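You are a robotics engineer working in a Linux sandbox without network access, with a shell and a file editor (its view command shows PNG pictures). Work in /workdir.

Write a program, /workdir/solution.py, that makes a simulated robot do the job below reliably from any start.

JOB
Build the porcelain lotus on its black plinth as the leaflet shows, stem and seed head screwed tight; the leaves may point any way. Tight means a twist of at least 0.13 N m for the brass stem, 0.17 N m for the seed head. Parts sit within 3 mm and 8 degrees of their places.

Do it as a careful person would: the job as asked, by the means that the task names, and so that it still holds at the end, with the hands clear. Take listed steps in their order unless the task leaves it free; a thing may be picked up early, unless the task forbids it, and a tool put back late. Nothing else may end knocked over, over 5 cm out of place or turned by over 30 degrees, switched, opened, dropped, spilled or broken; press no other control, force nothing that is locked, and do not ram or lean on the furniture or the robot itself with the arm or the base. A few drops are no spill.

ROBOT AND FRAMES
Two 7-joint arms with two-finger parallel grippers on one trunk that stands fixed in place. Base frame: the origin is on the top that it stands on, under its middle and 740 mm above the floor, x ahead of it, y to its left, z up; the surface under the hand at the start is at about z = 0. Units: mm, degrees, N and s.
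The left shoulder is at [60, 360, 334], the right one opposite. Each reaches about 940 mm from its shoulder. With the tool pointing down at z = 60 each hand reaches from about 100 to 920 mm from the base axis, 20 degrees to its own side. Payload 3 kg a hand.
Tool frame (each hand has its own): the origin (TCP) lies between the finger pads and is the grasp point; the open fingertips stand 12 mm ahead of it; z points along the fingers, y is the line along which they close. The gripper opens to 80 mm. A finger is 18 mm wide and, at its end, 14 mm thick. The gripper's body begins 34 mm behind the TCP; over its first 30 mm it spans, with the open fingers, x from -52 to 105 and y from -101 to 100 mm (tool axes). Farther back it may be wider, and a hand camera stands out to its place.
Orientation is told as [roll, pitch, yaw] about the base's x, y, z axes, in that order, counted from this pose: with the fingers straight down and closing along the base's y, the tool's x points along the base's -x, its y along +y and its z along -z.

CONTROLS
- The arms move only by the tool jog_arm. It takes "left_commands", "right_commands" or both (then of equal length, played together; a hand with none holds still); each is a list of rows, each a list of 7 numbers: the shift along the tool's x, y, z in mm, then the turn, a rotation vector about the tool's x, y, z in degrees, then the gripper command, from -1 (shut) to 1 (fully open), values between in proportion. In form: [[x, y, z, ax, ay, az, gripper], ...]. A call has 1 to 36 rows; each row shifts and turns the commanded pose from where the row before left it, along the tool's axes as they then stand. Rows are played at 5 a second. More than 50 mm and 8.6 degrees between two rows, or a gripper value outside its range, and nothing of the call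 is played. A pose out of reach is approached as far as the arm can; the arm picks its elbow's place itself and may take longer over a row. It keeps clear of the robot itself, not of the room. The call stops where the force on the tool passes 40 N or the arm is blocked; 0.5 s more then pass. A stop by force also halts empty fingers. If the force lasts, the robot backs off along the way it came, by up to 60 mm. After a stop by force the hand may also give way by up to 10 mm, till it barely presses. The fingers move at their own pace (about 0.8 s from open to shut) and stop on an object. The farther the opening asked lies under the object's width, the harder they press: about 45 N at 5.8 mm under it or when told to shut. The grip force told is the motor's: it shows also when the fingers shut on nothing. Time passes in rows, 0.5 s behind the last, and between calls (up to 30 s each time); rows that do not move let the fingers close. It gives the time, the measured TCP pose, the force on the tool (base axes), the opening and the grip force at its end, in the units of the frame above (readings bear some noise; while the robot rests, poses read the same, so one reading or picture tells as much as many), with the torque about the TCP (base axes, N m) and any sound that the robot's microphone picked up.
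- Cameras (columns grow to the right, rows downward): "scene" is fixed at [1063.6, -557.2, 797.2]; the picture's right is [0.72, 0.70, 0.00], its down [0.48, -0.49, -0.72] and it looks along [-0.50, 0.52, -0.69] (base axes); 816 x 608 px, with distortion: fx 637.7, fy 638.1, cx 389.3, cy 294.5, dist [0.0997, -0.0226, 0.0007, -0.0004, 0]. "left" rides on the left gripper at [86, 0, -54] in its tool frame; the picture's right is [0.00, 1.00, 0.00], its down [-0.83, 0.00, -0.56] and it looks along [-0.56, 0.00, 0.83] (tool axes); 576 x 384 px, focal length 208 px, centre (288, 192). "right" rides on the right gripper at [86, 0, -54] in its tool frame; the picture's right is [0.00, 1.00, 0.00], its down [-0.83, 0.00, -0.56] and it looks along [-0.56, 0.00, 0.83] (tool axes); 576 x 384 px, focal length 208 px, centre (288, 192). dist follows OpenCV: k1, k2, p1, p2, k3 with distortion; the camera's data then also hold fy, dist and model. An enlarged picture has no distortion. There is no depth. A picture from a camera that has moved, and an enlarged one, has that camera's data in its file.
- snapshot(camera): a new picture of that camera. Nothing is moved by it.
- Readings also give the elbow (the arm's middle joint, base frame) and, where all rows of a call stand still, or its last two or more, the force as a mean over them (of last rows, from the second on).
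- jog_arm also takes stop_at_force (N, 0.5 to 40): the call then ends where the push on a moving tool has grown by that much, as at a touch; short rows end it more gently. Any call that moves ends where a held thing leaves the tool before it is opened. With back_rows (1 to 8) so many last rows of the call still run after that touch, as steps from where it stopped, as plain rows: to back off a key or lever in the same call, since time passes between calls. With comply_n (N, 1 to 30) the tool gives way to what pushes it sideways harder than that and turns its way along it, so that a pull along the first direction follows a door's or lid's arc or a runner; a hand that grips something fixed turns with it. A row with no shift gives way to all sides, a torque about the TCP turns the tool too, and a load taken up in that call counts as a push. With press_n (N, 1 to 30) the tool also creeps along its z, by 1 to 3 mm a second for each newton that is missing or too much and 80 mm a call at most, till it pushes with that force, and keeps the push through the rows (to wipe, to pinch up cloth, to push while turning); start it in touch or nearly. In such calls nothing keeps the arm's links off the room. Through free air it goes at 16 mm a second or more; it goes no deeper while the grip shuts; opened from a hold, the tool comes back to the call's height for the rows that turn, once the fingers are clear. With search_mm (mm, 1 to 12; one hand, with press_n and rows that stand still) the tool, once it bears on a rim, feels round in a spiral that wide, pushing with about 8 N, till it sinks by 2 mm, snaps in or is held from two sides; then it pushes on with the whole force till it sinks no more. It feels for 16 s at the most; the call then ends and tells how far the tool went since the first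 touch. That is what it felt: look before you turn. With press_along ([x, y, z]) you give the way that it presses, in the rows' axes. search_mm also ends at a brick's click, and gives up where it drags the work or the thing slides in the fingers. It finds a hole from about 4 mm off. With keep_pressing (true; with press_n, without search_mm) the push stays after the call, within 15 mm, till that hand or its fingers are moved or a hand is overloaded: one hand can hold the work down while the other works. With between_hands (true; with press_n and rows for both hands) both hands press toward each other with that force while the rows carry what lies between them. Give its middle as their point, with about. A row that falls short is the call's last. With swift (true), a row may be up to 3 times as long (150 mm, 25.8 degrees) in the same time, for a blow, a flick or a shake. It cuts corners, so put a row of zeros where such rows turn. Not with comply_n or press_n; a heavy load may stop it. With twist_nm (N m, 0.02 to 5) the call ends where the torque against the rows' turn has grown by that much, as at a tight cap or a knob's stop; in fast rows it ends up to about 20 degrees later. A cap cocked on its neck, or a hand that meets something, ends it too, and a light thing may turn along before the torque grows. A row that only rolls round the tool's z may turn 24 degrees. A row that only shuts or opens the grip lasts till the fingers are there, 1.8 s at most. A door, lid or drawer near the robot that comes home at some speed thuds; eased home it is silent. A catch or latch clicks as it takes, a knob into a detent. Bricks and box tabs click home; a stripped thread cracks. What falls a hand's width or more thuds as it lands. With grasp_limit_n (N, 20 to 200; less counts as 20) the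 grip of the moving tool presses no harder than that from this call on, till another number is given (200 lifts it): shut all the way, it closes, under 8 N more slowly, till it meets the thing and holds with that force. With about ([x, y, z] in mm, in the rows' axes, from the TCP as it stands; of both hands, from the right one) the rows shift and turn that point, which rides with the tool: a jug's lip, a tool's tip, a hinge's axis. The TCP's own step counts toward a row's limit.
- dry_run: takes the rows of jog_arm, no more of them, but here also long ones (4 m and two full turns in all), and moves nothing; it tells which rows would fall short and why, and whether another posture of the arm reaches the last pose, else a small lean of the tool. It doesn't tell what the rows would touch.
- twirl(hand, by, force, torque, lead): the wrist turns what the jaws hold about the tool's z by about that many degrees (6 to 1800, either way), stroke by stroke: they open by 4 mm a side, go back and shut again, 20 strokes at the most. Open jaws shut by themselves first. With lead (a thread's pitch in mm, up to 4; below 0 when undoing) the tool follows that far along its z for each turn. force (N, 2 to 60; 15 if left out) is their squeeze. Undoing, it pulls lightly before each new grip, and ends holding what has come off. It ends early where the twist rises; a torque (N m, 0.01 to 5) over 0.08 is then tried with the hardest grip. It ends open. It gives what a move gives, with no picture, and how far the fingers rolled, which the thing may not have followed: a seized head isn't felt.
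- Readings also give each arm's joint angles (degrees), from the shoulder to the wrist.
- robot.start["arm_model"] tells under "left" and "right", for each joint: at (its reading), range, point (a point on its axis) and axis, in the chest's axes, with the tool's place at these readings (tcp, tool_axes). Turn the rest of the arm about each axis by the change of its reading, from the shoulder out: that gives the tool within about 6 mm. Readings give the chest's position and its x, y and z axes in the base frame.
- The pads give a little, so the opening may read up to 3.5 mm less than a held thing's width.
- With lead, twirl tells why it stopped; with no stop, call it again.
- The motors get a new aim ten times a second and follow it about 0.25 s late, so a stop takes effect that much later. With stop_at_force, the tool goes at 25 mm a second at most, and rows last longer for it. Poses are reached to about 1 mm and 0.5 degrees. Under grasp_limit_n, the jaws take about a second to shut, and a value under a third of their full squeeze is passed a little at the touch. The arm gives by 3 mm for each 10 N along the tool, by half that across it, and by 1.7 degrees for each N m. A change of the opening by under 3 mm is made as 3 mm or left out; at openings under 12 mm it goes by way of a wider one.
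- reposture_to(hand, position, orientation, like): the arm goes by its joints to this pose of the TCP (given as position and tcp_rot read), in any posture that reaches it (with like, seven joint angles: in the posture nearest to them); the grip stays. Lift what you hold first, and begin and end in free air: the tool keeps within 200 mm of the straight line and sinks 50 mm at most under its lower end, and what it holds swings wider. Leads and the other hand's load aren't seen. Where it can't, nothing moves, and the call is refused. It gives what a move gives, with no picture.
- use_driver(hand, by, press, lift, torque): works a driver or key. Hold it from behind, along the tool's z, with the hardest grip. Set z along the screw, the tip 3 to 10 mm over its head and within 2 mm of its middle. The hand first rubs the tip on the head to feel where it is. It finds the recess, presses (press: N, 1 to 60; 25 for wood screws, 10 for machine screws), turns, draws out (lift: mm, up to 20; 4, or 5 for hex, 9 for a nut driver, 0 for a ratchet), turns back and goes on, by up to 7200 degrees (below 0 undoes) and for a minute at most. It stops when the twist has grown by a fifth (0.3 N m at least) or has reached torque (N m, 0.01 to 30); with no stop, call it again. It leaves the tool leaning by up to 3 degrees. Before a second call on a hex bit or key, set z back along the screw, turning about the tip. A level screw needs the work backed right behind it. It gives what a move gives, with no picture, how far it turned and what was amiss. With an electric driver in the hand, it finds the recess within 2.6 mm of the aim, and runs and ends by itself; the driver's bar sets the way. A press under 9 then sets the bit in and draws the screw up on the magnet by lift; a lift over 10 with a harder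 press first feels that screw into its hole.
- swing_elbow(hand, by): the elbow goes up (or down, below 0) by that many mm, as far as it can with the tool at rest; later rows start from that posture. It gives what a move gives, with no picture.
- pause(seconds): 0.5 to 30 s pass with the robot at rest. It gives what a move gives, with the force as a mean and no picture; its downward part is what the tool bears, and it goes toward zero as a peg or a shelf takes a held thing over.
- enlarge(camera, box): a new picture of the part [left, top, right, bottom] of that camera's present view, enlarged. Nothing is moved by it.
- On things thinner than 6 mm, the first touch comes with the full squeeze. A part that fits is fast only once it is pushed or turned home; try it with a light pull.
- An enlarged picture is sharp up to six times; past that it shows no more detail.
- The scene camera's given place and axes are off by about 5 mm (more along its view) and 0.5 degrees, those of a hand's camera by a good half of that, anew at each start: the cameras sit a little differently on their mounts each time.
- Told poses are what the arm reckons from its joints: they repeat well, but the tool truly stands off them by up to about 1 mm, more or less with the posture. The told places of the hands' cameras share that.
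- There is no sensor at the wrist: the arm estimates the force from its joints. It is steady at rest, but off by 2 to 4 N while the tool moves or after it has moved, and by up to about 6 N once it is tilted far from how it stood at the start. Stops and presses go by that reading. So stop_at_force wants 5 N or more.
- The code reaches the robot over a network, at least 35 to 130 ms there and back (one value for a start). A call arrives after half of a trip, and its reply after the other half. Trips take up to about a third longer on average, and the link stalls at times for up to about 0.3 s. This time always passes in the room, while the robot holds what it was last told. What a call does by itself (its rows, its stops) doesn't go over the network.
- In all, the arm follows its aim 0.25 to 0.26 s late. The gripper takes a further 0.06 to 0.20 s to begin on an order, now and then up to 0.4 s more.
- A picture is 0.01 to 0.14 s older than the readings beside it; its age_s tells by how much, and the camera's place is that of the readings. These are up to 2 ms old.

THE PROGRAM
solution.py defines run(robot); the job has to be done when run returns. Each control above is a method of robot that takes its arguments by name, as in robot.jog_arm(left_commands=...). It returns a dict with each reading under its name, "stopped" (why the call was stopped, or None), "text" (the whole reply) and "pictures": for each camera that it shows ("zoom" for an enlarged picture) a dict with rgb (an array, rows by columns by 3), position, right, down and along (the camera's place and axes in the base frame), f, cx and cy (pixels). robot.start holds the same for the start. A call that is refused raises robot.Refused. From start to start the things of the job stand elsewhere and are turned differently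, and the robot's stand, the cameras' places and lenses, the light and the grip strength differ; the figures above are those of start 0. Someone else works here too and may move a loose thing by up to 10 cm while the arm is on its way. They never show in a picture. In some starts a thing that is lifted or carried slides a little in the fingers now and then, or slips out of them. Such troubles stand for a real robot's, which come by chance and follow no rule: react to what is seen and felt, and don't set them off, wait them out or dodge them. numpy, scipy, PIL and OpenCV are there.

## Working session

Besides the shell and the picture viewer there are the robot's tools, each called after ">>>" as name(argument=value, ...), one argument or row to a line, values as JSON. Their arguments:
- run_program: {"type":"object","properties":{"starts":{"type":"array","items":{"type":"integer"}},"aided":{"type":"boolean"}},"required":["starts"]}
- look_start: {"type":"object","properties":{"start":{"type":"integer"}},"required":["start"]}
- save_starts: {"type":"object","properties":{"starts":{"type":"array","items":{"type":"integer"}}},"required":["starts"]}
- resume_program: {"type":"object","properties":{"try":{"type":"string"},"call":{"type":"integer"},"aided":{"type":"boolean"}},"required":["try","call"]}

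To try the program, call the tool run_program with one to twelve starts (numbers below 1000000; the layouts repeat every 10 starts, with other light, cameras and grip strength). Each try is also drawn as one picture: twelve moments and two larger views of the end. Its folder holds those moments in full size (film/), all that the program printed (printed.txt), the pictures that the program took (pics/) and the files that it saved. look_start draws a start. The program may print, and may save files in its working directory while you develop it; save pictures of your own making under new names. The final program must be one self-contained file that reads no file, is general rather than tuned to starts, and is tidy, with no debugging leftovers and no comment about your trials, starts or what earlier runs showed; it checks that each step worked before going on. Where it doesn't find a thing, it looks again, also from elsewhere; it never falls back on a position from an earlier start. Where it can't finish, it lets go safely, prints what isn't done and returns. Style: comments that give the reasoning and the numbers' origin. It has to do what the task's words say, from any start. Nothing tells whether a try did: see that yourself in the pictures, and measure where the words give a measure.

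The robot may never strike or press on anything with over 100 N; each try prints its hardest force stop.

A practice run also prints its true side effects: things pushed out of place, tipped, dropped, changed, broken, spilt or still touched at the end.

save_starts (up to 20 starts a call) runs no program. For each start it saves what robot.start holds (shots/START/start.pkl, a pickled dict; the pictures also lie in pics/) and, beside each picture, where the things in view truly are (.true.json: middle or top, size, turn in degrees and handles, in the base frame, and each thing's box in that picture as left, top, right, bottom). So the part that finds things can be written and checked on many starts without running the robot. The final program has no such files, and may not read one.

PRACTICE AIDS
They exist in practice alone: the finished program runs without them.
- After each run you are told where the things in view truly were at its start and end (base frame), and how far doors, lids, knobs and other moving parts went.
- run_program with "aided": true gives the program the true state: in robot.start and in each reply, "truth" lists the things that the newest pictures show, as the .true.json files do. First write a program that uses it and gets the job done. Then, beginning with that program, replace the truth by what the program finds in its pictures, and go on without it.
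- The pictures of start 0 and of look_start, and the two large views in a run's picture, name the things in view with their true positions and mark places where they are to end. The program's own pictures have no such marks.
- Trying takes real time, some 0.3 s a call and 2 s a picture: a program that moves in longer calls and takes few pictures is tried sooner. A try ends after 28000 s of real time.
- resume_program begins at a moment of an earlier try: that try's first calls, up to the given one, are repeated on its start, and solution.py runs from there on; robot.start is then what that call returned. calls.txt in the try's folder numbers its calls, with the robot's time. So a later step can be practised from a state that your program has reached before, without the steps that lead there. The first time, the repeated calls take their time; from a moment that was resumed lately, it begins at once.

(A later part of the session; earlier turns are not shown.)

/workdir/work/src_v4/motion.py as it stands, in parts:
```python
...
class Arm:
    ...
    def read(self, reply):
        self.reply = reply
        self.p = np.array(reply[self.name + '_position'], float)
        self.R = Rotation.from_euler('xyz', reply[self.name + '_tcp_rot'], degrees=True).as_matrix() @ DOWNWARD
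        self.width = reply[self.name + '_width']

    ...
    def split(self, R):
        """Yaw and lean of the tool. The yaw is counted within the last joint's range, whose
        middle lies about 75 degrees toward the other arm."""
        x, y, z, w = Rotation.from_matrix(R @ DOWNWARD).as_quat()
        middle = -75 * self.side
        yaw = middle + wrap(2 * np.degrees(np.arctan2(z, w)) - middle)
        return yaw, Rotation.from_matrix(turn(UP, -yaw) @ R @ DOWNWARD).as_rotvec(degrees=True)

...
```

>>> run_program(
  starts=[1000,1001,1002,1003,1004,1005,1006,1007,68,69],
  aided=true,
)

```text
start 1000: the program ran to its end; ended at 1773 s after 1415 calls; force stops 7, the hardest at 48 N; side effects: none; picture: runs/021_start1000/film.png
truly, at the start (base frame, mm): lotus plinth middle [470.0, -10.0, 21.0], turned 90.0 degrees; stem bead middle [699.0, -288.0, 9.0], turned -77.0 degrees; large lotus leaf middle [611.0, -338.0, 17.0], turned -93.0 degrees; stem bead middle [488.0, -414.0, 19.0], turned -119.0 degrees; small lotus leaf middle [515.0, -329.0, 17.0], turned -87.0 degrees; stem bead middle [495.0, -228.0, 19.0], turned 89.0 degrees; sepal ring middle [395.0, -416.0, 16.0], turned -170.0 degrees; widest petal ring middle [371.0, 353.0, 32.0], turned -42.0 degrees; wide petal ring middle [620.0, 231.0, 30.0], turned 99.0 degrees; narrow petal ring middle [590.0, 387.0, 26.0], turned 85.0 degrees; smallest petal ring middle [500.0, 213.0, 22.0], turned 89.0 degrees; brass stem middle [400.0, -236.0, 101.0], turned 179.0 degrees; seed head middle [405.0, 214.0, 23.0], turned 179.0 degrees; petal board middle [521.0, 287.0, 5.0], turned 89.0 degrees; stem board middle [498.0, -308.0, 10.0], turned 89.0 degrees
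truly, at the end (base frame, mm): lotus plinth middle [469.0, -9.0, 21.0], turned 90.0 degrees; stem bead middle [469.0, -10.0, 87.0], turned -157.0 degrees; large lotus leaf middle [515.0, -17.0, 68.0], turned -10.0 degrees; stem bead middle [469.0, -9.0, 105.0], turned 60.0 degrees; small lotus leaf middle [512.0, -334.0, 17.0], turned -79.0 degrees; stem bead middle [470.0, -9.0, 55.0], turned 89.0 degrees; sepal ring middle [467.0, -12.0, 120.0], turned -132.0 degrees; widest petal ring middle [470.0, -10.0, 148.0], turned -90.0 degrees; wide petal ring middle [502.0, -34.0, 166.0], turned 68.0 degrees; narrow petal ring middle [579.0, 32.0, 16.0], turned 10.0 degrees; smallest petal ring middle [500.0, 213.0, 22.0], turned 89.0 degrees; brass stem middle [469.0, -9.0, 121.0], turned -175.0 degrees; seed head middle [621.0, 86.0, 13.0], turned -22.0 degrees; petal board middle [521.0, 287.0, 5.0], turned 89.0 degrees; stem board middle [498.0, -308.0, 10.0], turned 89.0 degrees
thing is in the way to the small leaf
something is in the way to the small leaf
something is in the way to the small leaf
something is in the way to the small leaf
something is in the way to the small leaf
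something is in the way to the small leaf
something is in the way to the small leaf
the sepal ring slipped out
the widest ring slipped out
the wide ring slipped out
the right hand did not get through: stopped in row 1 (right hand): the force on the tool passed its limit at 46 N (the readings are from after the stop); the commanded pose is now the measured one
the right hand did not get through: stopped in row 1 (right hand): the force on the tool passed its limit at 48 N (the readings are from after the stop); the commanded pose is now the measured one
the right hand did not get through: stopped in row 1 (right hand): the force on the tool passed its limit at 46 N (the readings are from after the stop); the commanded pose is now the measured one
the right hand did not get through: stopped in row 1 (right hand): the force on the tool passed its limit at 48 N (the readings are from after the stop); the commanded pose is now the measured one
the wide ring is no longer where it was
the wide ring is no longer where it was
the left hand did not get through: stopped in row 1 (left hand): the force on the tool passed its limit at 48 N (the readings are from after the stop); the commanded pose is now the measured one
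the narrow ring slipped out
the narrow ring cannot be made out in the hand
something is in the way to the narrow ring
something is in the way to the narrow ring
something is in the way to the narrow ring
something is in the way to the narrow ring
something is in the way to the narrow ring
the left hand did not get through: stopped in row 1 (left hand): the force on the tool passed its limit at 40 N (the readings are from after the stop); the commanded pose is now the measured one
the left hand did not get through: None
the left hand did not get through: None
the left hand did not get through: None
the left hand did not get through: None
the left hand did not get through: None
the left hand did not get through: None
the left hand did not get through: None
the left hand did not get through: None
the left hand did not get through: None
the left hand did not get through: stopped in row 1 (left hand): the force on the tool passed its limit at 48 N (the readings are from after the stop); the commanded pose is now the measured one
the seed head slipped out

start 1001: the program ran to its end; ended at 2601 s after 2389 calls; force stops 0; side effects: lo pod is still touched; picture: runs/021_start1001/film.png
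truly, at the start (base frame, mm): lotus plinth middle [470.0, -10.0, 21.0], turned 90.0 degrees; stem bead middle [620.0, -220.0, 19.0], turned 90.0 degrees; large lotus leaf middle [609.0, -326.0, 17.0], turned -92.0 degrees; stem bead middle [432.0, -355.0, 19.0], turned 125.0 degrees; small lotus leaf middle [513.0, -320.0, 17.0], turned -86.0 degrees; stem bead middle [490.0, -220.0, 19.0], turned 90.0 degrees; sepal ring middle [382.0, -416.0, 16.0], turned 93.0 degrees; widest petal ring middle [397.0, 389.0, 32.0], turned 162.0 degrees; wide petal ring middle [611.0, 232.0, 30.0], turned 96.0 degrees; narrow petal ring middle [593.0, 393.0, 26.0], turned -163.0 degrees; smallest petal ring middle [490.0, 220.0, 22.0], turned 86.0 degrees; brass stem middle [395.0, -230.0, 101.0], turned 180.0 degrees; seed head middle [395.0, 226.0, 23.0], turned 176.0 degrees; petal board middle [515.0, 293.0, 5.0], turned 86.0 degrees; stem board middle [495.0, -300.0, 10.0], turned 90.0 degrees; lotus leaflet middle [169.0, 2.0, 133.0], turned 93.0 degrees
truly, at the end (base frame, mm): lotus plinth middle [463.0, -8.0, 21.0], turned 86.0 degrees; stem bead middle [463.0, -7.0, 87.0], turned 78.0 degrees; large lotus leaf middle [508.0, -18.0, 68.0], turned -12.0 degrees; stem bead middle [152.0, -226.0, 9.0], turned 177.0 degrees; small lotus leaf middle [495.0, -24.0, 101.0], turned -27.0 degrees; stem bead middle [463.0, -8.0, 55.0], turned 96.0 degrees; sepal ring middle [463.0, -4.0, 116.0], turned 90.0 degrees; widest petal ring middle [579.0, 100.0, 21.0], turned -175.0 degrees; wide petal ring middle [464.0, -8.0, 142.0], turned -159.0 degrees; narrow petal ring middle [465.0, -9.0, 153.0], turned -67.0 degrees; smallest petal ring middle [463.0, -8.0, 164.0],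 turned -3.0 degrees; brass stem middle [463.0, -8.0, 121.0], turned 179.0 degrees; seed head middle [464.0, -10.0, 224.0], turned 155.0 degrees; lotus leaflet middle [169.0, 2.0, 133.0], turned 93.0 degrees; stem board middle [495.0, -300.0, 10.0], turned 90.0 degrees; petal board middle [515.0, 293.0, 5.0], turned 86.0 degrees
the stem slipped out
the bead slipped out
the large leaf slipped out
the sepal ring slipped out
the widest ring slipped out
the widest ring slipped out
the widest ring is no longer where it was
the widest ring is no longer where it was
the widest ring is no longer where it was
the widest ring is no longer where it was
the widest ring is no longer where it was
the widest ring is no longer where it was
the wide ring slipped out
the narrow ring slipped out
the smallest ring slipped out
the seed head slipped out
the seed head does not go on
the seed head does not go on
the seed head does not go on
self.play(self.rows(poses, step, 8), **options)
           ~~~~~~~~~^^^^^^^^^^^^^^^^^^^^^^^^^^^^^^^^^^^^^^
  File "solution.py", line 720, in play
    complete = super().play(rows, **options)
  File "solution.py", line 56, in play
    self.read(self.robot.jog_arm(**self.commands(rows[i:i + 36]), **options))
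              ~~~~~~~~~~~~~~~~~~^^^^^^^^^^^^^^^^^^^^^^^^^^^^^^^^^^^^^^^^^^^^
  File "solution.py", line 1401, in g
    if _ST['clock'] > _ST.get('cap', 2000): raise RuntimeError('clock cap')
                                            ^^^^^^^^^^^^^^^^^^^^^^^^^^^^^^^
RuntimeError: clock cap

start 1002: the program ran to its end; ended at 1255 s after 965 calls; force stops 1, the hardest at 40 N; side effects: none; picture: runs/021_start1002/film.png
truly, at the start (base frame, mm): lotus plinth middle [470.0, 40.0, 21.0], turned 90.0 degrees; stem bead middle [620.0, -170.0, 19.0], turned 90.0 degrees; large lotus leaf middle [608.0, -277.0, 17.0], turned -92.0 degrees; stem bead middle [555.0, -170.0, 19.0], turned 90.0 degrees; small lotus leaf middle [512.0, -271.0, 17.0], turned -86.0 degrees; stem bead middle [490.0, -170.0, 19.0], turned 90.0 degrees; sepal ring middle [412.0, -348.0, 16.0], turned -122.0 degrees; widest petal ring middle [400.0, 386.0, 32.0], turned 79.0 degrees; wide petal ring middle [601.0, 289.0, 30.0], turned 99.0 degrees; narrow petal ring middle [631.0, 412.0, 26.0], turned -168.0 degrees; smallest petal ring middle [481.0, 271.0, 22.0], turned 89.0 degrees; brass stem middle [395.0, -180.0, 101.0], turned 180.0 degrees; seed head middle [386.0, 273.0, 23.0], turned 179.0 degrees; petal board middle [502.0, 346.0, 5.0], turned 89.0 degrees; stem board middle [495.0, -250.0, 10.0], turned 90.0 degrees; lotus leaflet middle [190.0, 40.0, 133.0], turned 90.0 degrees
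truly, at the end (base frame, mm): lotus plinth middle [470.0, 40.0, 21.0], turned 90.0 degrees; stem bead middle [470.0, 40.0, 119.0], turned 94.0 degrees; large lotus leaf middle [516.0, 38.0, 68.0], turned -1.0 degrees; stem bead middle [470.0, 40.0, 88.0], turned 88.0 degrees; small lotus leaf middle [505.0, 39.0, 101.0], turned -1.0 degrees; stem bead middle [470.0, 40.0, 55.0], turned 94.0 degrees; sepal ring middle [468.0, 37.0, 134.0], turned -128.0 degrees; widest petal ring middle [471.0, 40.0, 162.0], turned 91.0 degrees; wide petal ring middle [471.0, 40.0, 175.0], turned 70.0 degrees; narrow petal ring middle [631.0, 145.0, 15.0], turned 99.0 degrees; smallest petal ring middle [470.0, 40.0, 182.0], turned -177.0 degrees; brass stem middle [470.0, 40.0, 121.0], turned -118.0 degrees; seed head middle [496.0, 136.0, 12.0], turned 166.0 degrees; petal board middle [502.0, 346.0, 5.0], turned 89.0 degrees; stem board middle [495.0, -250.0, 10.0], turned 90.0 degrees
the stem slipped out
something is in the way to the stem
the bead slipped out
the sepal ring slipped out
the widest ring slipped out
the wide ring slipped out
the narrow ring slipped out
the narrow ring is no longer where it was
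the smallest ring slipped out
the seed head is no longer where it was
the seed head slipped out

start 1003: the program ran to its end; ended at 1272 s after 1012 calls; force stops 2, the hardest at 43 N; side effects: none; picture: runs/021_start1003/film.png
truly, at the start (base frame, mm): lotus plinth middle [470.0, -10.0, 21.0], turned 90.0 degrees; stem bead middle [620.0, -220.0, 19.0], turned 90.0 degrees; large lotus leaf middle [608.0, -327.0, 17.0], turned -92.0 degrees; stem bead middle [587.0, -439.0, 9.0], turned 1.0 degrees; small lotus leaf middle [512.0, -321.0, 17.0], turned -86.0 degrees; stem bead middle [490.0, -220.0, 19.0], turned 90.0 degrees; sepal ring middle [408.0, -397.0, 16.0], turned -92.0 degrees; widest petal ring middle [380.0, 388.0, 32.0], turned -177.0 degrees; wide petal ring middle [595.0, 225.0, 30.0], turned 100.0 degrees; narrow petal ring middle [569.0, 432.0, 17.0], turned 72.0 degrees; smallest petal ring middle [475.0, 205.0, 22.0], turned 90.0 degrees; brass stem middle [395.0, -230.0, 101.0], turned 180.0 degrees; seed head middle [544.0, 342.0, 23.0], turned 116.0 degrees; stem board middle [495.0, -300.0, 10.0], turned 90.0 degrees; petal board middle [495.0, 280.0, 5.0], turned 90.0 degrees
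truly, at the end (base frame, mm): lotus plinth middle [469.0, -14.0, 21.0], turned 87.0 degrees; large lotus leaf middle [516.0, -11.0, 68.0], turned 4.0 degrees; stem bead middle [469.0, -14.0, 55.0], turned 74.0 degrees; small lotus leaf middle [500.0, 4.0, 101.0], turned 31.0 degrees; stem bead middle [592.0, -105.0, 9.0], turned 126.0 degrees; widest petal ring middle [470.0, -14.0, 144.0], turned 133.0 degrees; wide petal ring middle [470.0, -14.0, 157.0], turned 110.0 degrees; narrow petal ring middle [472.0, -14.0, 169.0], turned -9.0 degrees; smallest petal ring middle [496.0, -24.0, 182.0], turned 65.0 degrees; brass stem middle [469.0, -14.0, 121.0], turned -160.0 degrees; seed head middle [646.0, 238.0, 22.0], turned 162.0 degrees; stem board middle [495.0, -300.0, 10.0], turned 90.0 degrees; petal board middle [495.0, 280.0, 5.0], turned 90.0 degrees
the small leaf slipped out
the bead slipped out
the right hand did not get through: stopped in row 1 (right hand): the force on the tool passed its limit at 43 N (the readings are from after the stop); the commanded pose is now the measured one
something is in the way to the bead
something is in the way to the bead
something is in the way to the bead
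something is in the way to the bead
something is in the way to the bead
something is in the way to the bead
the sepal ring slipped out
the widest ring slipped out
something is in the way to the widest ring
the widest ring is no longer where it was
the wide ring slipped out
the narrow ring slipped out
the narrow ring is no longer where it was
the smallest ring slipped out
the smallest ring slipped out
the seed head slipped out

start 1004: the program ran to its end; ended at 1484 s after 1284 calls; force stops 0; side effects: lo ring0 on the floor; picture: runs/021_start1004/film.png
truly, at the start (base frame, mm): lotus plinth middle [470.0, -10.0, 21.0], turned 90.0 degrees; stem bead middle [620.0, -220.0, 19.0], turned 90.0 degrees; large lotus leaf middle [609.0, -326.0, 17.0], turned -92.0 degrees; stem bead middle [555.0, -220.0, 19.0], turned 90.0 degrees; small lotus leaf middle [513.0, -320.0, 17.0], turned -86.0 degrees; stem bead middle [490.0, -220.0, 19.0], turned 90.0 degrees; sepal ring middle [425.0, -383.0, 16.0], turned -69.0 degrees; widest petal ring middle [400.0, 373.0, 32.0], turned -63.0 degrees; wide petal ring middle [615.0, 249.0, 30.0], turned 103.0 degrees; narrow petal ring middle [544.0, 456.0, 16.0], turned 98.0 degrees; smallest petal ring middle [496.0, 223.0, 22.0], turned 93.0 degrees; brass stem middle [395.0, -230.0, 101.0], turned 180.0 degrees; seed head middle [402.0, 219.0, 23.0], turned -177.0 degrees; stem board middle [495.0, -300.0, 10.0], turned 90.0 degrees; petal board middle [513.0, 299.0, 5.0], turned 93.0 degrees; lotus leaflet middle [174.0, 17.0, 133.0], turned 90.0 degrees
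truly, at the end (base frame, mm): lotus plinth middle [467.0, -5.0, 21.0], turned 87.0 degrees; stem bead middle [467.0, -5.0, 119.0], turned -70.0 degrees; large lotus leaf middle [509.0, -26.0, 68.0], turned -27.0 degrees; stem bead middle [467.0, -5.0, 87.0], turned 64.0 degrees; small lotus leaf middle [502.0, -11.0, 101.0], turned -10.0 degrees; stem bead middle [466.0, -5.0, 55.0], turned 93.0 degrees; sepal ring middle [469.0, -7.0, 134.0], turned -56.0 degrees; widest petal ring middle [1188.0, 75.0, -718.0], turned 107.0 degrees; wide petal ring middle [466.0, -4.0, 161.0], turned -161.0 degrees; narrow petal ring middle [651.0, 301.0, 24.0], turned 13.0 degrees; smallest petal ring middle [467.0, -5.0, 168.0], turned 45.0 degrees; brass stem middle [467.0, -5.0, 121.0], turned -161.0 degrees; seed head middle [443.0, 17.0, 173.0], turned -115.0 degrees; lotus leaflet middle [174.0, 17.0, 133.0], turned 90.0 degrees; petal board middle [513.0, 299.0, 5.0], turned 93.0 degrees; stem board middle [495.0, -300.0, 10.0], turned 90.0 degrees
the bead slipped out
the sepal ring slipped out
the widest ring slipped out
the wide ring slipped out
the narrow ring slipped out
the jaws did not close on the smallest ring
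the smallest ring slipped out
the seed head slipped out
the seed head does not go on
', [h.reply[h.name + '_elbow'] for h in s.hands]); return _add(s, kind, *a)
                                                                                                                                                  ~~~~^^^^^^^^^^^^^
  File "solution.py", line 1335, in add
    self.screw(hand, kind, max(height, 0))
    ~~~~~~~~~~^^^^^^^^^^^^^^^^^^^^^^^^^^^^
  File "solution.py", line 1524, in _screw2
    if kind is SEED_HEAD and len(s.stack) < 11: raise RuntimeError('short stack')
                                                ^^^^^^^^^^^^^^^^^^^^^^^^^^^^^^^^^
RuntimeError: short stack

start 1005: the program ran to its end; ended at 2601 s after 2539 calls; force stops 1, the hardest at 40 N; side effects: lo pod is still touched; picture: runs/021_start1005/film.png
truly, at the start (base frame, mm): lotus plinth middle [470.0, -10.0, 21.0], turned 90.0 degrees; stem bead middle [620.0, -411.0, 19.0], turned -144.0 degrees; large lotus leaf middle [608.0, -327.0, 17.0], turned -92.0 degrees; stem bead middle [555.0, -220.0, 19.0], turned 90.0 degrees; small lotus leaf middle [512.0, -321.0, 17.0], turned -86.0 degrees; stem bead middle [490.0, -220.0, 19.0], turned 90.0 degrees; sepal ring middle [422.0, -416.0, 16.0], turned -57.0 degrees; widest petal ring middle [393.0, 345.0, 32.0], turned -157.0 degrees; wide petal ring middle [615.0, 238.0, 30.0], turned 101.0 degrees; narrow petal ring middle [598.0, 389.0, 26.0], turned 158.0 degrees; smallest petal ring middle [495.0, 216.0, 22.0], turned 91.0 degrees; brass stem middle [395.0, -230.0, 101.0], turned 180.0 degrees; seed head middle [400.0, 215.0, 23.0], turned -179.0 degrees; petal board middle [514.0, 292.0, 5.0],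 turned 91.0 degrees; stem board middle [495.0, -300.0, 10.0], turned 90.0 degrees; lotus leaflet middle [190.0, -10.0, 133.0], turned 90.0 degrees
truly, at the end (base frame, mm): lotus plinth middle [463.0, -7.0, 21.0], turned 89.0 degrees; stem bead middle [463.0, -7.0, 119.0], turned -150.0 degrees; large lotus leaf middle [509.0, -11.0, 68.0], turned -4.0 degrees; stem bead middle [463.0, -7.0, 87.0], turned 86.0 degrees; small lotus leaf middle [498.0, -10.0, 101.0], turned -4.0 degrees; stem bead middle [463.0, -8.0, 55.0], turned 93.0 degrees; sepal ring middle [517.0, -4.0, 111.0], turned -52.0 degrees; widest petal ring middle [464.0, -7.0, 150.0], turned -91.0 degrees; wide petal ring middle [464.0, -8.0, 163.0], turned 67.0 degrees; narrow petal ring middle [462.0, -6.0, 175.0], turned 144.0 degrees; smallest petal ring middle [463.0, -7.0, 185.0], turned 64.0 degrees; brass stem middle [463.0, -7.0, 121.0], turned -158.0 degrees; seed head middle [431.0, 162.0, 27.0], turned -165.0 degrees; petal board middle [514.0, 292.0, 5.0], turned 91.0 degrees; lotus leaflet middle [190.0, -10.0, 133.0], turned 90.0 degrees; stem board middle [495.0, -300.0, 10.0], turned 90.0 degrees
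the sepal ring slipped out
the sepal ring is no longer where it was
the sepal ring is no longer where it was
the sepal ring is no longer where it was
the sepal ring is no longer where it was
the sepal ring is no longer where it was
the sepal ring is no longer where it was
the sepal ring is no longer where it was
the widest ring slipped out
the wide ring slipped out
the wide ring slipped out
the narrow ring slipped out
the narrow ring slipped out
the smallest ring slipped out
the seed head slipped out
the seed head does not go on
the seed head does not go on
the seed head does not go on
the seed head does not go on
the seed head does not go on
self.play(self.rows(poses, step, 8), **options)
           ~~~~~~~~~^^^^^^^^^^^^^^^^^^^^^^^^^^^^^^^^^^^^^^
  File "solution.py", line 720, in play
    complete = super().play(rows, **options)
  File "solution.py", line 56, in play
    self.read(self.robot.jog_arm(**self.commands(rows[i:i + 36]), **options))
              ~~~~~~~~~~~~~~~~~~^^^^^^^^^^^^^^^^^^^^^^^^^^^^^^^^^^^^^^^^^^^^
  File "solution.py", line 1401, in g
    if _ST['clock'] > _ST.get('cap', 2000): raise RuntimeError('clock cap')
                                            ^^^^^^^^^^^^^^^^^^^^^^^^^^^^^^^
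RuntimeError: clock cap

start 1006: the program ran to its end; ended at 1265 s after 1047 calls; force stops 0; side effects: none; picture: runs/021_start1006/film.png
truly, at the start (base frame, mm): lotus plinth middle [470.0, 40.0, 21.0], turned 90.0 degrees; stem bead middle [620.0, -170.0, 19.0], turned 90.0 degrees; large lotus leaf middle [609.0, -276.0, 17.0], turned -92.0 degrees; stem bead middle [555.0, -170.0, 19.0], turned 90.0 degrees; small lotus leaf middle [513.0, -270.0, 17.0], turned -86.0 degrees; stem bead middle [490.0, -170.0, 19.0], turned 90.0 degrees; sepal ring middle [401.0, -350.0, 16.0], turned -57.0 degrees; widest petal ring middle [351.0, 420.0, 29.0], turned -151.0 degrees; wide petal ring middle [624.0, 299.0, 30.0], turned 101.0 degrees; narrow petal ring middle [617.0, 430.0, 26.0], turned 79.0 degrees; smallest petal ring middle [504.0, 277.0, 22.0], turned 91.0 degrees; brass stem middle [395.0, -180.0, 101.0], turned 180.0 degrees; seed head middle [409.0, 276.0, 23.0], turned -179.0 degrees; stem board middle [495.0, -250.0, 10.0], turned 90.0 degrees; petal board middle [523.0, 353.0, 5.0], turned 91.0 degrees; lotus leaflet middle [172.0, 56.0, 133.0], turned 89.0 degrees
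truly, at the end (base frame, mm): lotus plinth middle [469.0, 40.0, 21.0], turned 90.0 degrees; stem bead middle [469.0, 40.0, 119.0], turned 86.0 degrees; large lotus leaf middle [515.0, 37.0, 68.0], turned -4.0 degrees; stem bead middle [469.0, 41.0, 55.0], turned 47.0 degrees; small lotus leaf middle [504.0, 36.0, 101.0], turned -7.0 degrees; stem bead middle [469.0, 40.0, 88.0], turned 89.0 degrees; sepal ring middle [471.0, 38.0, 134.0], turned -57.0 degrees; widest petal ring middle [582.0, 125.0, 21.0], turned -139.0 degrees; wide petal ring middle [470.0, 40.0, 160.0], turned 113.0 degrees; narrow petal ring middle [681.0, 82.0, 15.0], turned 135.0 degrees; smallest petal ring middle [469.0, 40.0, 167.0], turned 64.0 degrees; brass stem middle [469.0, 40.0, 121.0], turned -158.0 degrees; seed head middle [413.0, 272.0, 23.0], turned -128.0 degrees; petal board middle [523.0, 353.0, 5.0], turned 91.0 degrees; stem board middle [495.0, -250.0, 10.0], turned 90.0 degrees
the bead slipped out
the sepal ring slipped out
the widest ring slipped out
the wide ring slipped out
the wide ring slipped out
the narrow ring slipped out
the narrow ring slipped out
the smallest ring slipped out
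the seed head slipped out
the seed head is no longer where it was
the seed head is no longer where it was
the seed head is no longer where it was
the seed head is no longer where it was
the seed head is no longer where it was
the seed head is no longer where it was
the seed head is no longer where it was

start 1007: the program ran to its end; ended at 1250 s after 977 calls; force stops 1, the hardest at 40 N; side effects: lo ring2 on the floor; picture: runs/021_start1007/film.png
truly, at the start (base frame, mm): lotus plinth middle [470.0, -10.0, 21.0], turned 90.0 degrees; stem bead middle [403.0, -445.0, 9.0], turned -5.0 degrees; large lotus leaf middle [609.0, -326.0, 17.0], turned -92.0 degrees; stem bead middle [471.0, -406.0, 19.0], turned -91.0 degrees; small lotus leaf middle [513.0, -320.0, 17.0], turned -86.0 degrees; stem bead middle [490.0, -220.0, 19.0], turned 90.0 degrees; sepal ring middle [405.0, -342.0, 16.0], turned 90.0 degrees; widest petal ring middle [417.0, 433.0, 24.0], turned 164.0 degrees; wide petal ring middle [595.0, 225.0, 30.0], turned 100.0 degrees; narrow petal ring middle [595.0, 366.0, 26.0], turned -59.0 degrees; smallest petal ring middle [419.0, 299.0, 22.0], turned 99.0 degrees; brass stem middle [395.0, -230.0, 101.0], turned 180.0 degrees; seed head middle [346.0, 299.0, 23.0], turned 57.0 degrees; petal board middle [495.0, 280.0, 5.0], turned 90.0 degrees; stem board middle [495.0, -300.0, 10.0], turned 90.0 degrees; lotus leaflet middle [190.0, -10.0, 133.0], turned 90.0 degrees
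truly, at the end (base frame, mm): lotus plinth middle [470.0, -10.0, 21.0], turned 90.0 degrees; large lotus leaf middle [517.0, -12.0, 68.0], turned -2.0 degrees; stem bead middle [470.0, -11.0, 55.0], turned -74.0 degrees; small lotus leaf middle [506.0, -12.0, 101.0], turned -2.0 degrees; stem bead middle [470.0, -10.0, 88.0], turned 87.0 degrees; sepal ring middle [470.0, -8.0, 135.0], turned 92.0 degrees; widest petal ring middle [472.0, -11.0, 162.0], turned -178.0 degrees; wide petal ring middle [471.0, -10.0, 175.0], turned -67.0 degrees; narrow petal ring middle [1065.0, -49.0, -724.0], turned 127.0 degrees; smallest petal ring middle [471.0, -10.0, 183.0], turned -117.0 degrees; brass stem middle [471.0, -10.0, 121.0], turned -156.0 degrees; seed head middle [661.0, 139.0, 13.0], turned 94.0 degrees; stem board middle [495.0, -300.0, 10.0], turned 90.0 degrees; petal board middle [495.0, 280.0, 5.0], turned 90.0 degrees
something is in the way to the bead
the sepal ring slipped out
the widest ring slipped out
the wide ring slipped out
the wide ring cannot be made out in the hand
the narrow ring slipped out
the smallest ring slipped out
the seed head slipped out
the seed head is no longer where it was
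the seed head is no longer where it was
the seed head is no longer where it was
the seed head is no longer where it was
the seed head is no longer where it was
the seed head is no longer where it was
the seed head is no longer where it was

start 68: the program ran to its end; ended at 837 s after 688 calls; force stops 0; side effects: none; picture: runs/021_start68/film.png
truly, at the start (base frame, mm): lotus plinth middle [470.0, -10.0, 21.0], turned 90.0 degrees; stem bead middle [672.0, -370.0, 9.0], turned -10.0 degrees; large lotus leaf middle [609.0, -326.0, 17.0], turned -92.0 degrees; stem bead middle [555.0, -220.0, 19.0], turned 90.0 degrees; small lotus leaf middle [513.0, -320.0, 17.0], turned -86.0 degrees; stem bead middle [424.0, -434.0, 9.0], turned 176.0 degrees; sepal ring middle [405.0, -342.0, 16.0], turned 90.0 degrees; widest petal ring middle [424.0, 381.0, 32.0], turned 98.0 degrees; wide petal ring middle [610.0, 236.0, 30.0], turned 102.0 degrees; narrow petal ring middle [659.0, 382.0, 26.0], turned -119.0 degrees; smallest petal ring middle [560.0, 367.0, 22.0], turned -171.0 degrees; brass stem middle [395.0, -230.0, 101.0], turned 180.0 degrees; seed head middle [215.0, 303.0, 13.0], turned -70.0 degrees; stem board middle [495.0, -300.0, 10.0], turned 90.0 degrees; petal board middle [508.0, 288.0, 5.0], turned 92.0 degrees
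truly, at the end (base frame, mm): lotus plinth middle [472.0, -9.0, 21.0], turned 85.0 degrees; stem bead middle [471.0, -9.0, 119.0], turned 131.0 degrees; large lotus leaf middle [519.0, -12.0, 71.0], turned -4.0 degrees; stem bead middle [472.0, -8.0, 87.0], turned 98.0 degrees; small lotus leaf middle [507.0, -12.0, 103.0], turned -6.0 degrees; stem bead middle [472.0, -9.0, 55.0], turned 92.0 degrees; sepal ring middle [471.0, -6.0, 134.0], turned 83.0 degrees; widest petal ring middle [472.0, -9.0, 162.0], turned 84.0 degrees; wide petal ring middle [472.0, -9.0, 175.0], turned 108.0 degrees; narrow petal ring middle [470.0, -10.0, 186.0], turned -120.0 degrees; smallest petal ring middle [471.0, -8.0, 197.0], turned 114.0 degrees; brass stem middle [472.0, -9.0, 121.0], turned -162.0 degrees; seed head middle [472.0, -9.0, 213.0], turned -51.0 degrees; petal board middle [508.0, 288.0, 5.0], turned 92.0 degrees; stem board middle [495.0, -300.0, 10.0], turned 90.0 degrees
the seed head is no longer where it was

start 69: the program ran to its end; ended at 852 s after 691 calls; force stops 1, the hardest at 40 N; side effects: none; picture: runs/021_start69/film.png
truly, at the start (base frame, mm): lotus plinth middle [470.0, -10.0, 21.0], turned 90.0 degrees; stem bead middle [699.0, -323.0, 9.0], turned -72.0 degrees; large lotus leaf middle [609.0, -326.0, 17.0], turned -92.0 degrees; stem bead middle [555.0, -220.0, 19.0], turned 90.0 degrees; small lotus leaf middle [513.0, -320.0, 17.0], turned -86.0 degrees; stem bead middle [521.0, -402.0, 19.0], turned -126.0 degrees; sepal ring middle [410.0, -404.0, 16.0], turned -56.0 degrees; widest petal ring middle [374.0, 336.0, 32.0], turned -167.0 degrees; wide petal ring middle [595.0, 225.0, 30.0], turned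 100.0 degrees; narrow petal ring middle [607.0, 361.0, 26.0], turned 111.0 degrees; smallest petal ring middle [475.0, 205.0, 22.0], turned 90.0 degrees; brass stem middle [395.0, -230.0, 101.0], turned 180.0 degrees; seed head middle [380.0, 205.0, 23.0], turned -180.0 degrees; stem board middle [495.0, -300.0, 10.0], turned 90.0 degrees; petal board middle [495.0, 280.0, 5.0], turned 90.0 degrees; lotus leaflet middle [186.0, -5.0, 133.0], turned 90.0 degrees
truly, at the end (base frame, mm): lotus plinth middle [466.0, -9.0, 21.0], turned 89.0 degrees; stem bead middle [465.0, -9.0, 119.0], turned -34.0 degrees; large lotus leaf middle [513.0, -14.0, 71.0], turned -6.0 degrees; stem bead middle [466.0, -9.0, 87.0], turned 99.0 degrees; small lotus leaf middle [501.0, -12.0, 103.0], turned -4.0 degrees; stem bead middle [467.0, -9.0, 55.0], turned -93.0 degrees; sepal ring middle [466.0, -12.0, 134.0], turned -56.0 degrees; widest petal ring middle [465.0, -9.0, 162.0], turned 179.0 degrees; wide petal ring middle [466.0, -9.0, 175.0], turned 111.0 degrees; narrow petal ring middle [465.0, -7.0, 186.0], turned 90.0 degrees; smallest petal ring middle [465.0, -9.0, 197.0], turned 59.0 degrees; brass stem middle [466.0, -9.0, 121.0], turned -159.0 degrees; seed head middle [466.0, -9.0, 213.0], turned -158.0 degrees; stem board middle [495.0, -300.0, 10.0], turned 90.0 degrees; petal board middle [495.0, 280.0, 5.0], turned 90.0 degrees
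the bead is no longer where it was
```

```bash
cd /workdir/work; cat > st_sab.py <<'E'
import re,sys
run=int(sys.argv[1])
for s in sys.argv[2:]:
    txt=open(f'../runs/{run:03d}_start{s}/log.txt').read()
    print('---',s)
    for blk in re.split(r'\n(?=\[ *[\d.]+\] == )',txt)[1:]:
        m=re.search(r'\[ *([\d.]+)\] SAB (.*?) (\d+) at \[(.*?)\] from stem (\S+)',blk)
        if not m: continue
        rest=blk[m.end():]; name=m[2]
        t=re.search(r'(?:recognise|inspect) [^\n]*?'+name+r'[^\n]*TRUE (\[.*?\]) yaw \S+ tilt (\d+)',rest); lost=re.search(r'LOST (.*)',rest)
        sb=[re.sub(r'the |'+name,'',x)[:22].strip() for x in re.findall(r'SETBACK in \w+ (.*)',rest)][1:]
        from itertools import groupby
        print(f'{float(m[1]):6.0f} {name:13s} at',[round(float(v)) for v in m[4].split()],'->',t and (t[1],t[2]),'LOST '+lost[1] if lost else 'SKIP' if 'SKIPPED' in rest else 'ok',[(k,len(list(g))) for k,g in groupby(sb)])
E
python3 st_sab.py 21 1000 1001 1002 1003 1004 1005 1006 1007 | sed "s/\.0//g; s/'//g"
```

```text
--- 1000
    26 stem          at [456, -124, 255] -> ([421, -191, 101], 0) ok []
   225 bead          at [502, -244, 255] -> ([495, -228, 19], 0) ok []
   360 bead          at [579, -122, 255] -> ([470, -9, 55], 0) ok []
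   715 sepal ring    at [522, -35, 256] -> ([574, -173, 11], 16) ok []
   796 widest ring   at [469, -7, 242] -> ([470, -9, 148], 2) ok []
   846 wide ring     at [525, 10, 255] -> ([510, -5, 166], 47) SKIP [(right hand did not get, 4), (is no longer where it, 2), (left hand did not get, 1)]
  1130 narrow ring   at [526, 2, 254] -> ([576, 36, 16], 0) SKIP [(cannot be made out in, 1), (something is in way to, 5), (left hand did not get, 1)]
  1703 seed head     at [525, 16, 254] -> ([621, 86, 13], 90) LOST [([621, 86, 13], 90)] [(no  is to be seen, 1)]
--- 1001
    26 stem          at [445, -138, 255] -> ([405, -216, 101], 0) ok []
   234 bead          at [468, -232, 255] -> ([490, -220, 19], 0) ok []
   308 large leaf    at [578, -166, 255] -> ([587, -237, 17], 0) ok []
   583 sepal ring    at [491, -20, 247] -> ([518, -20, 112], 5) ok []
   703 widest ring   at [532, -26, 254] -> ([577, 98, 21], 178) SKIP [(is no longer where it, 6)]
  1238 wide ring     at [551, 57, 254] -> ([546, 152, 43], 42) ok []
  1346 narrow ring   at [533, -23, 256] -> ([569, 8, 16], 0) ok []
  1432 smallest ring at [507, 85, 256] -> ([447, 103, 12], 0) ok []
  1516 seed head     at [477, 89, 255] -> ([445, 141, 13], 0) ok [(does not go on, 3)]
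--- 1002
    28 stem          at [523, 68, 254] -> ([497, 18, 121], 0) ok [(something is in way to, 1)]
   299 bead          at [536, -19, 255] -> ([565, -75, 9], 0) ok []
   542 sepal ring    at [469, -152, 255] -> ([466, -165, 16], 0) ok []
   621 widest ring   at [434, 296, 254] -> ([419, 345, 32], 0) ok []
   704 wide ring     at [546, 125, 255] -> ([563, 172, 20], 0) ok []
   789 narrow ring   at [528, 49, 253] -> ([631, 145, 15], 178) LOST [([631, 145, 15], 178)] [(is no longer where it, 1), (no  is to be seen, 1)]
  1055 smallest ring at [522, 19, 255] -> ([497, -86, 12], 0) ok []
  1166 seed head     at [523, 67, 256] -> ([496, 136, 12], 71) LOST [([496, 136, 12], 71)] [(no  is to be seen, 1)]
--- 1003
   316 small leaf    at [517, -208, 255] -> ([505, -299, 17], 0) ok []
   390 bead          at [525, -46, 256] -> ([470, -14, 88], 4) SKIP [(right hand did not get, 1), (something is in way to, 6)]
   643 sepal ring    at [482, -174, 255] -> ([461, -223, 16], 0) ok []
   734 widest ring   at [509, 45, 256] -> ([483, 115, 22], 0) ok [(something is in way to, 1), (is no longer where it, 1)]
   863 wide ring     at [568, 129, 256] -> ([593, 214, 30], 0) ok []
   949 narrow ring   at [482, -15, 245] -> ([511, -17, 183], 14) ok [(is no longer where it, 1)]
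  1067 smallest ring at [474, -13, 250] -> ([494, -26, 191], 37) LOST [([496, -24, 182], 27)] [(slipped out, 1), (no  is to be seen, 1)]
  1209 seed head     at [529, 10, 256] -> ([646, 238, 22], 71) LOST [([646, 238, 22], 71)] [(no  is to be seen, 1)]
--- 1004
   370 bead          at [525, -42, 254] -> ([469, -10, 88], 4) ok []
   463 sepal ring    at [497, -125, 255] -> ([477, -191, 16], 0) ok []
   545 widest ring   at [529, 10, 255] -> ([1188, 75, -718], 0) LOST [([1188, 75, -718], 0)] [(no  is to be seen, 1)]
   691 wide ring     at [483, -7, 246] -> ([578, 12, 20], 0) ok []
   795 narrow ring   at [540, 287, 255] -> ([651, 301, 24], 176) LOST [([651, 301, 24], 176)] [(no  is to be seen, 1)]
   963 smallest ring at [548, 153, 255] -> ([555, 219, 22], 0) ok []
  1043 seed head     at [528, 14, 256] -> ([491, 71, 13], 0) ok [(does not go on, 1)]
--- 1005
   420 sepal ring    at [490, -6, 245] -> ([519, -6, 111], 3) SKIP [(is no longer where it, 7)]
   650 widest ring   at [481, 94, 256] -> ([452, 150, 26], 15) ok []
   803 wide ring     at [574, 150, 255] -> ([595, 223, 30], 0) ok []
   888 narrow ring   at [581, 284, 255] -> ([594, 358, 26], 0) ok [(slipped out, 1)]
  1014 smallest ring at [480, -10, 250] -> ([496, -20, 189], 29) ok []
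  1087 seed head     at [472, 101, 255] -> ([435, 160, 13], 0) ok [(does not go on, 5)]
--- 1006
   194 bead          at [539, -80, 254] -> ([490, -170, 19], 0) ok []
   446 sepal ring    at [476, -118, 256] -> ([461, -173, 16], 0) ok []
   526 widest ring   at [486, 142, 256] -> ([579, 120, 21], 179) LOST [([579, 120, 21], 179)] [(no  is to be seen, 1)]
   666 wide ring     at [472, 42, 242] -> ([466, 146, 20], 0) ok [(slipped out, 1)]
   837 narrow ring   at [530, 36, 255] -> ([681, 82, 15], 177) LOST [([681, 82, 15], 177)] [(no  is to be seen, 1)]
   971 smallest ring at [524, 50, 254] -> ([327, 164, 12], 0) ok []
  1053 seed head     at [476, 155, 255] -> ([413, 272, 23], 180) SKIP [(is no longer where it, 7)]
--- 1007
   451 sepal ring    at [440, -254, 255] -> ([417, -313, 16], 0) ok []
   534 widest ring   at [501, 108, 255] -> ([488, 169, 32], 0) ok []
   617 wide ring     at [481, -5, 244] -> ([517, 6, 195], 13) ok [(cannot be made out in, 1)]
   753 narrow ring   at [531, -8, 255] -> ([1065, -49, -724], 0) LOST [([1065, -49, -724], 0)] [(no  is to be seen, 1)]
   861 smallest ring at [470, -7, 248] -> ([495, -17, 195], 36) ok []
   946 seed head     at [527, 15, 255] -> ([661, 139, 13], 180) SKIP [(is no longer where it, 7)]
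```

```bash
cd /workdir/work; ls; wc -l src/*.py; cat build.sh
```

```text
a.png
b.png
base0.py
build.sh
c.png
cal.pkl
cal_plinth.pkl
dat.py
e1.py
e2.py
e3.py
e4.py
e5.py
e6.py
ed.py
hand.pkl
hand019.pkl
insp019.pkl
jl.py
jl2.py
kin.py
leaf.png
lib.py
m0.png
m1.png
mk_hand.py
mk_insp.py
mont.py
show.py
side.py
src
src_v1
src_v2
src_v3
src_v4
st_hand.py
st_sab.py
st_slip.py
st_yaw.py
t_age.py
t_bd.py
t_bead.py
t_cal.py
t_cal2.py
t_find.py
t_h2.py
t_h3.py
t_h4.py
t_h5.py
t_h6.py
t_h7.py
t_h8.py
t_h9.py
t_hand.py
t_head.py
t_insp.py
t_la.py
t_lay.py
t_ly.py
t_pad.py
t_pl.py
t_pl2.py
t_set.py
t_set2.py
t_shape.py
t_st.py
t_sv.py
t_tip.py
   97 src/data1.py
   96 src/dev.py
  170 src/hand.py
  528 src/job.py
  105 src/motion.py
  411 src/parts.py
  162 src/vision.py
   18 src/x_dry.py
   54 src/x_sab.py
   42 src/x_torque.py
 1683 total
#!/bin/sh
cd /workdir/work/src
if [ "$1" = final ]; then cat motion.py vision.py parts.py hand.py job.py > ../../solution.py
else cat motion.py vision.py parts.py hand.py job.py dev.py $1 > ../../solution.py; fi
python3 -m py_compile ../../solution.py && wc -l ../../solution.py
```

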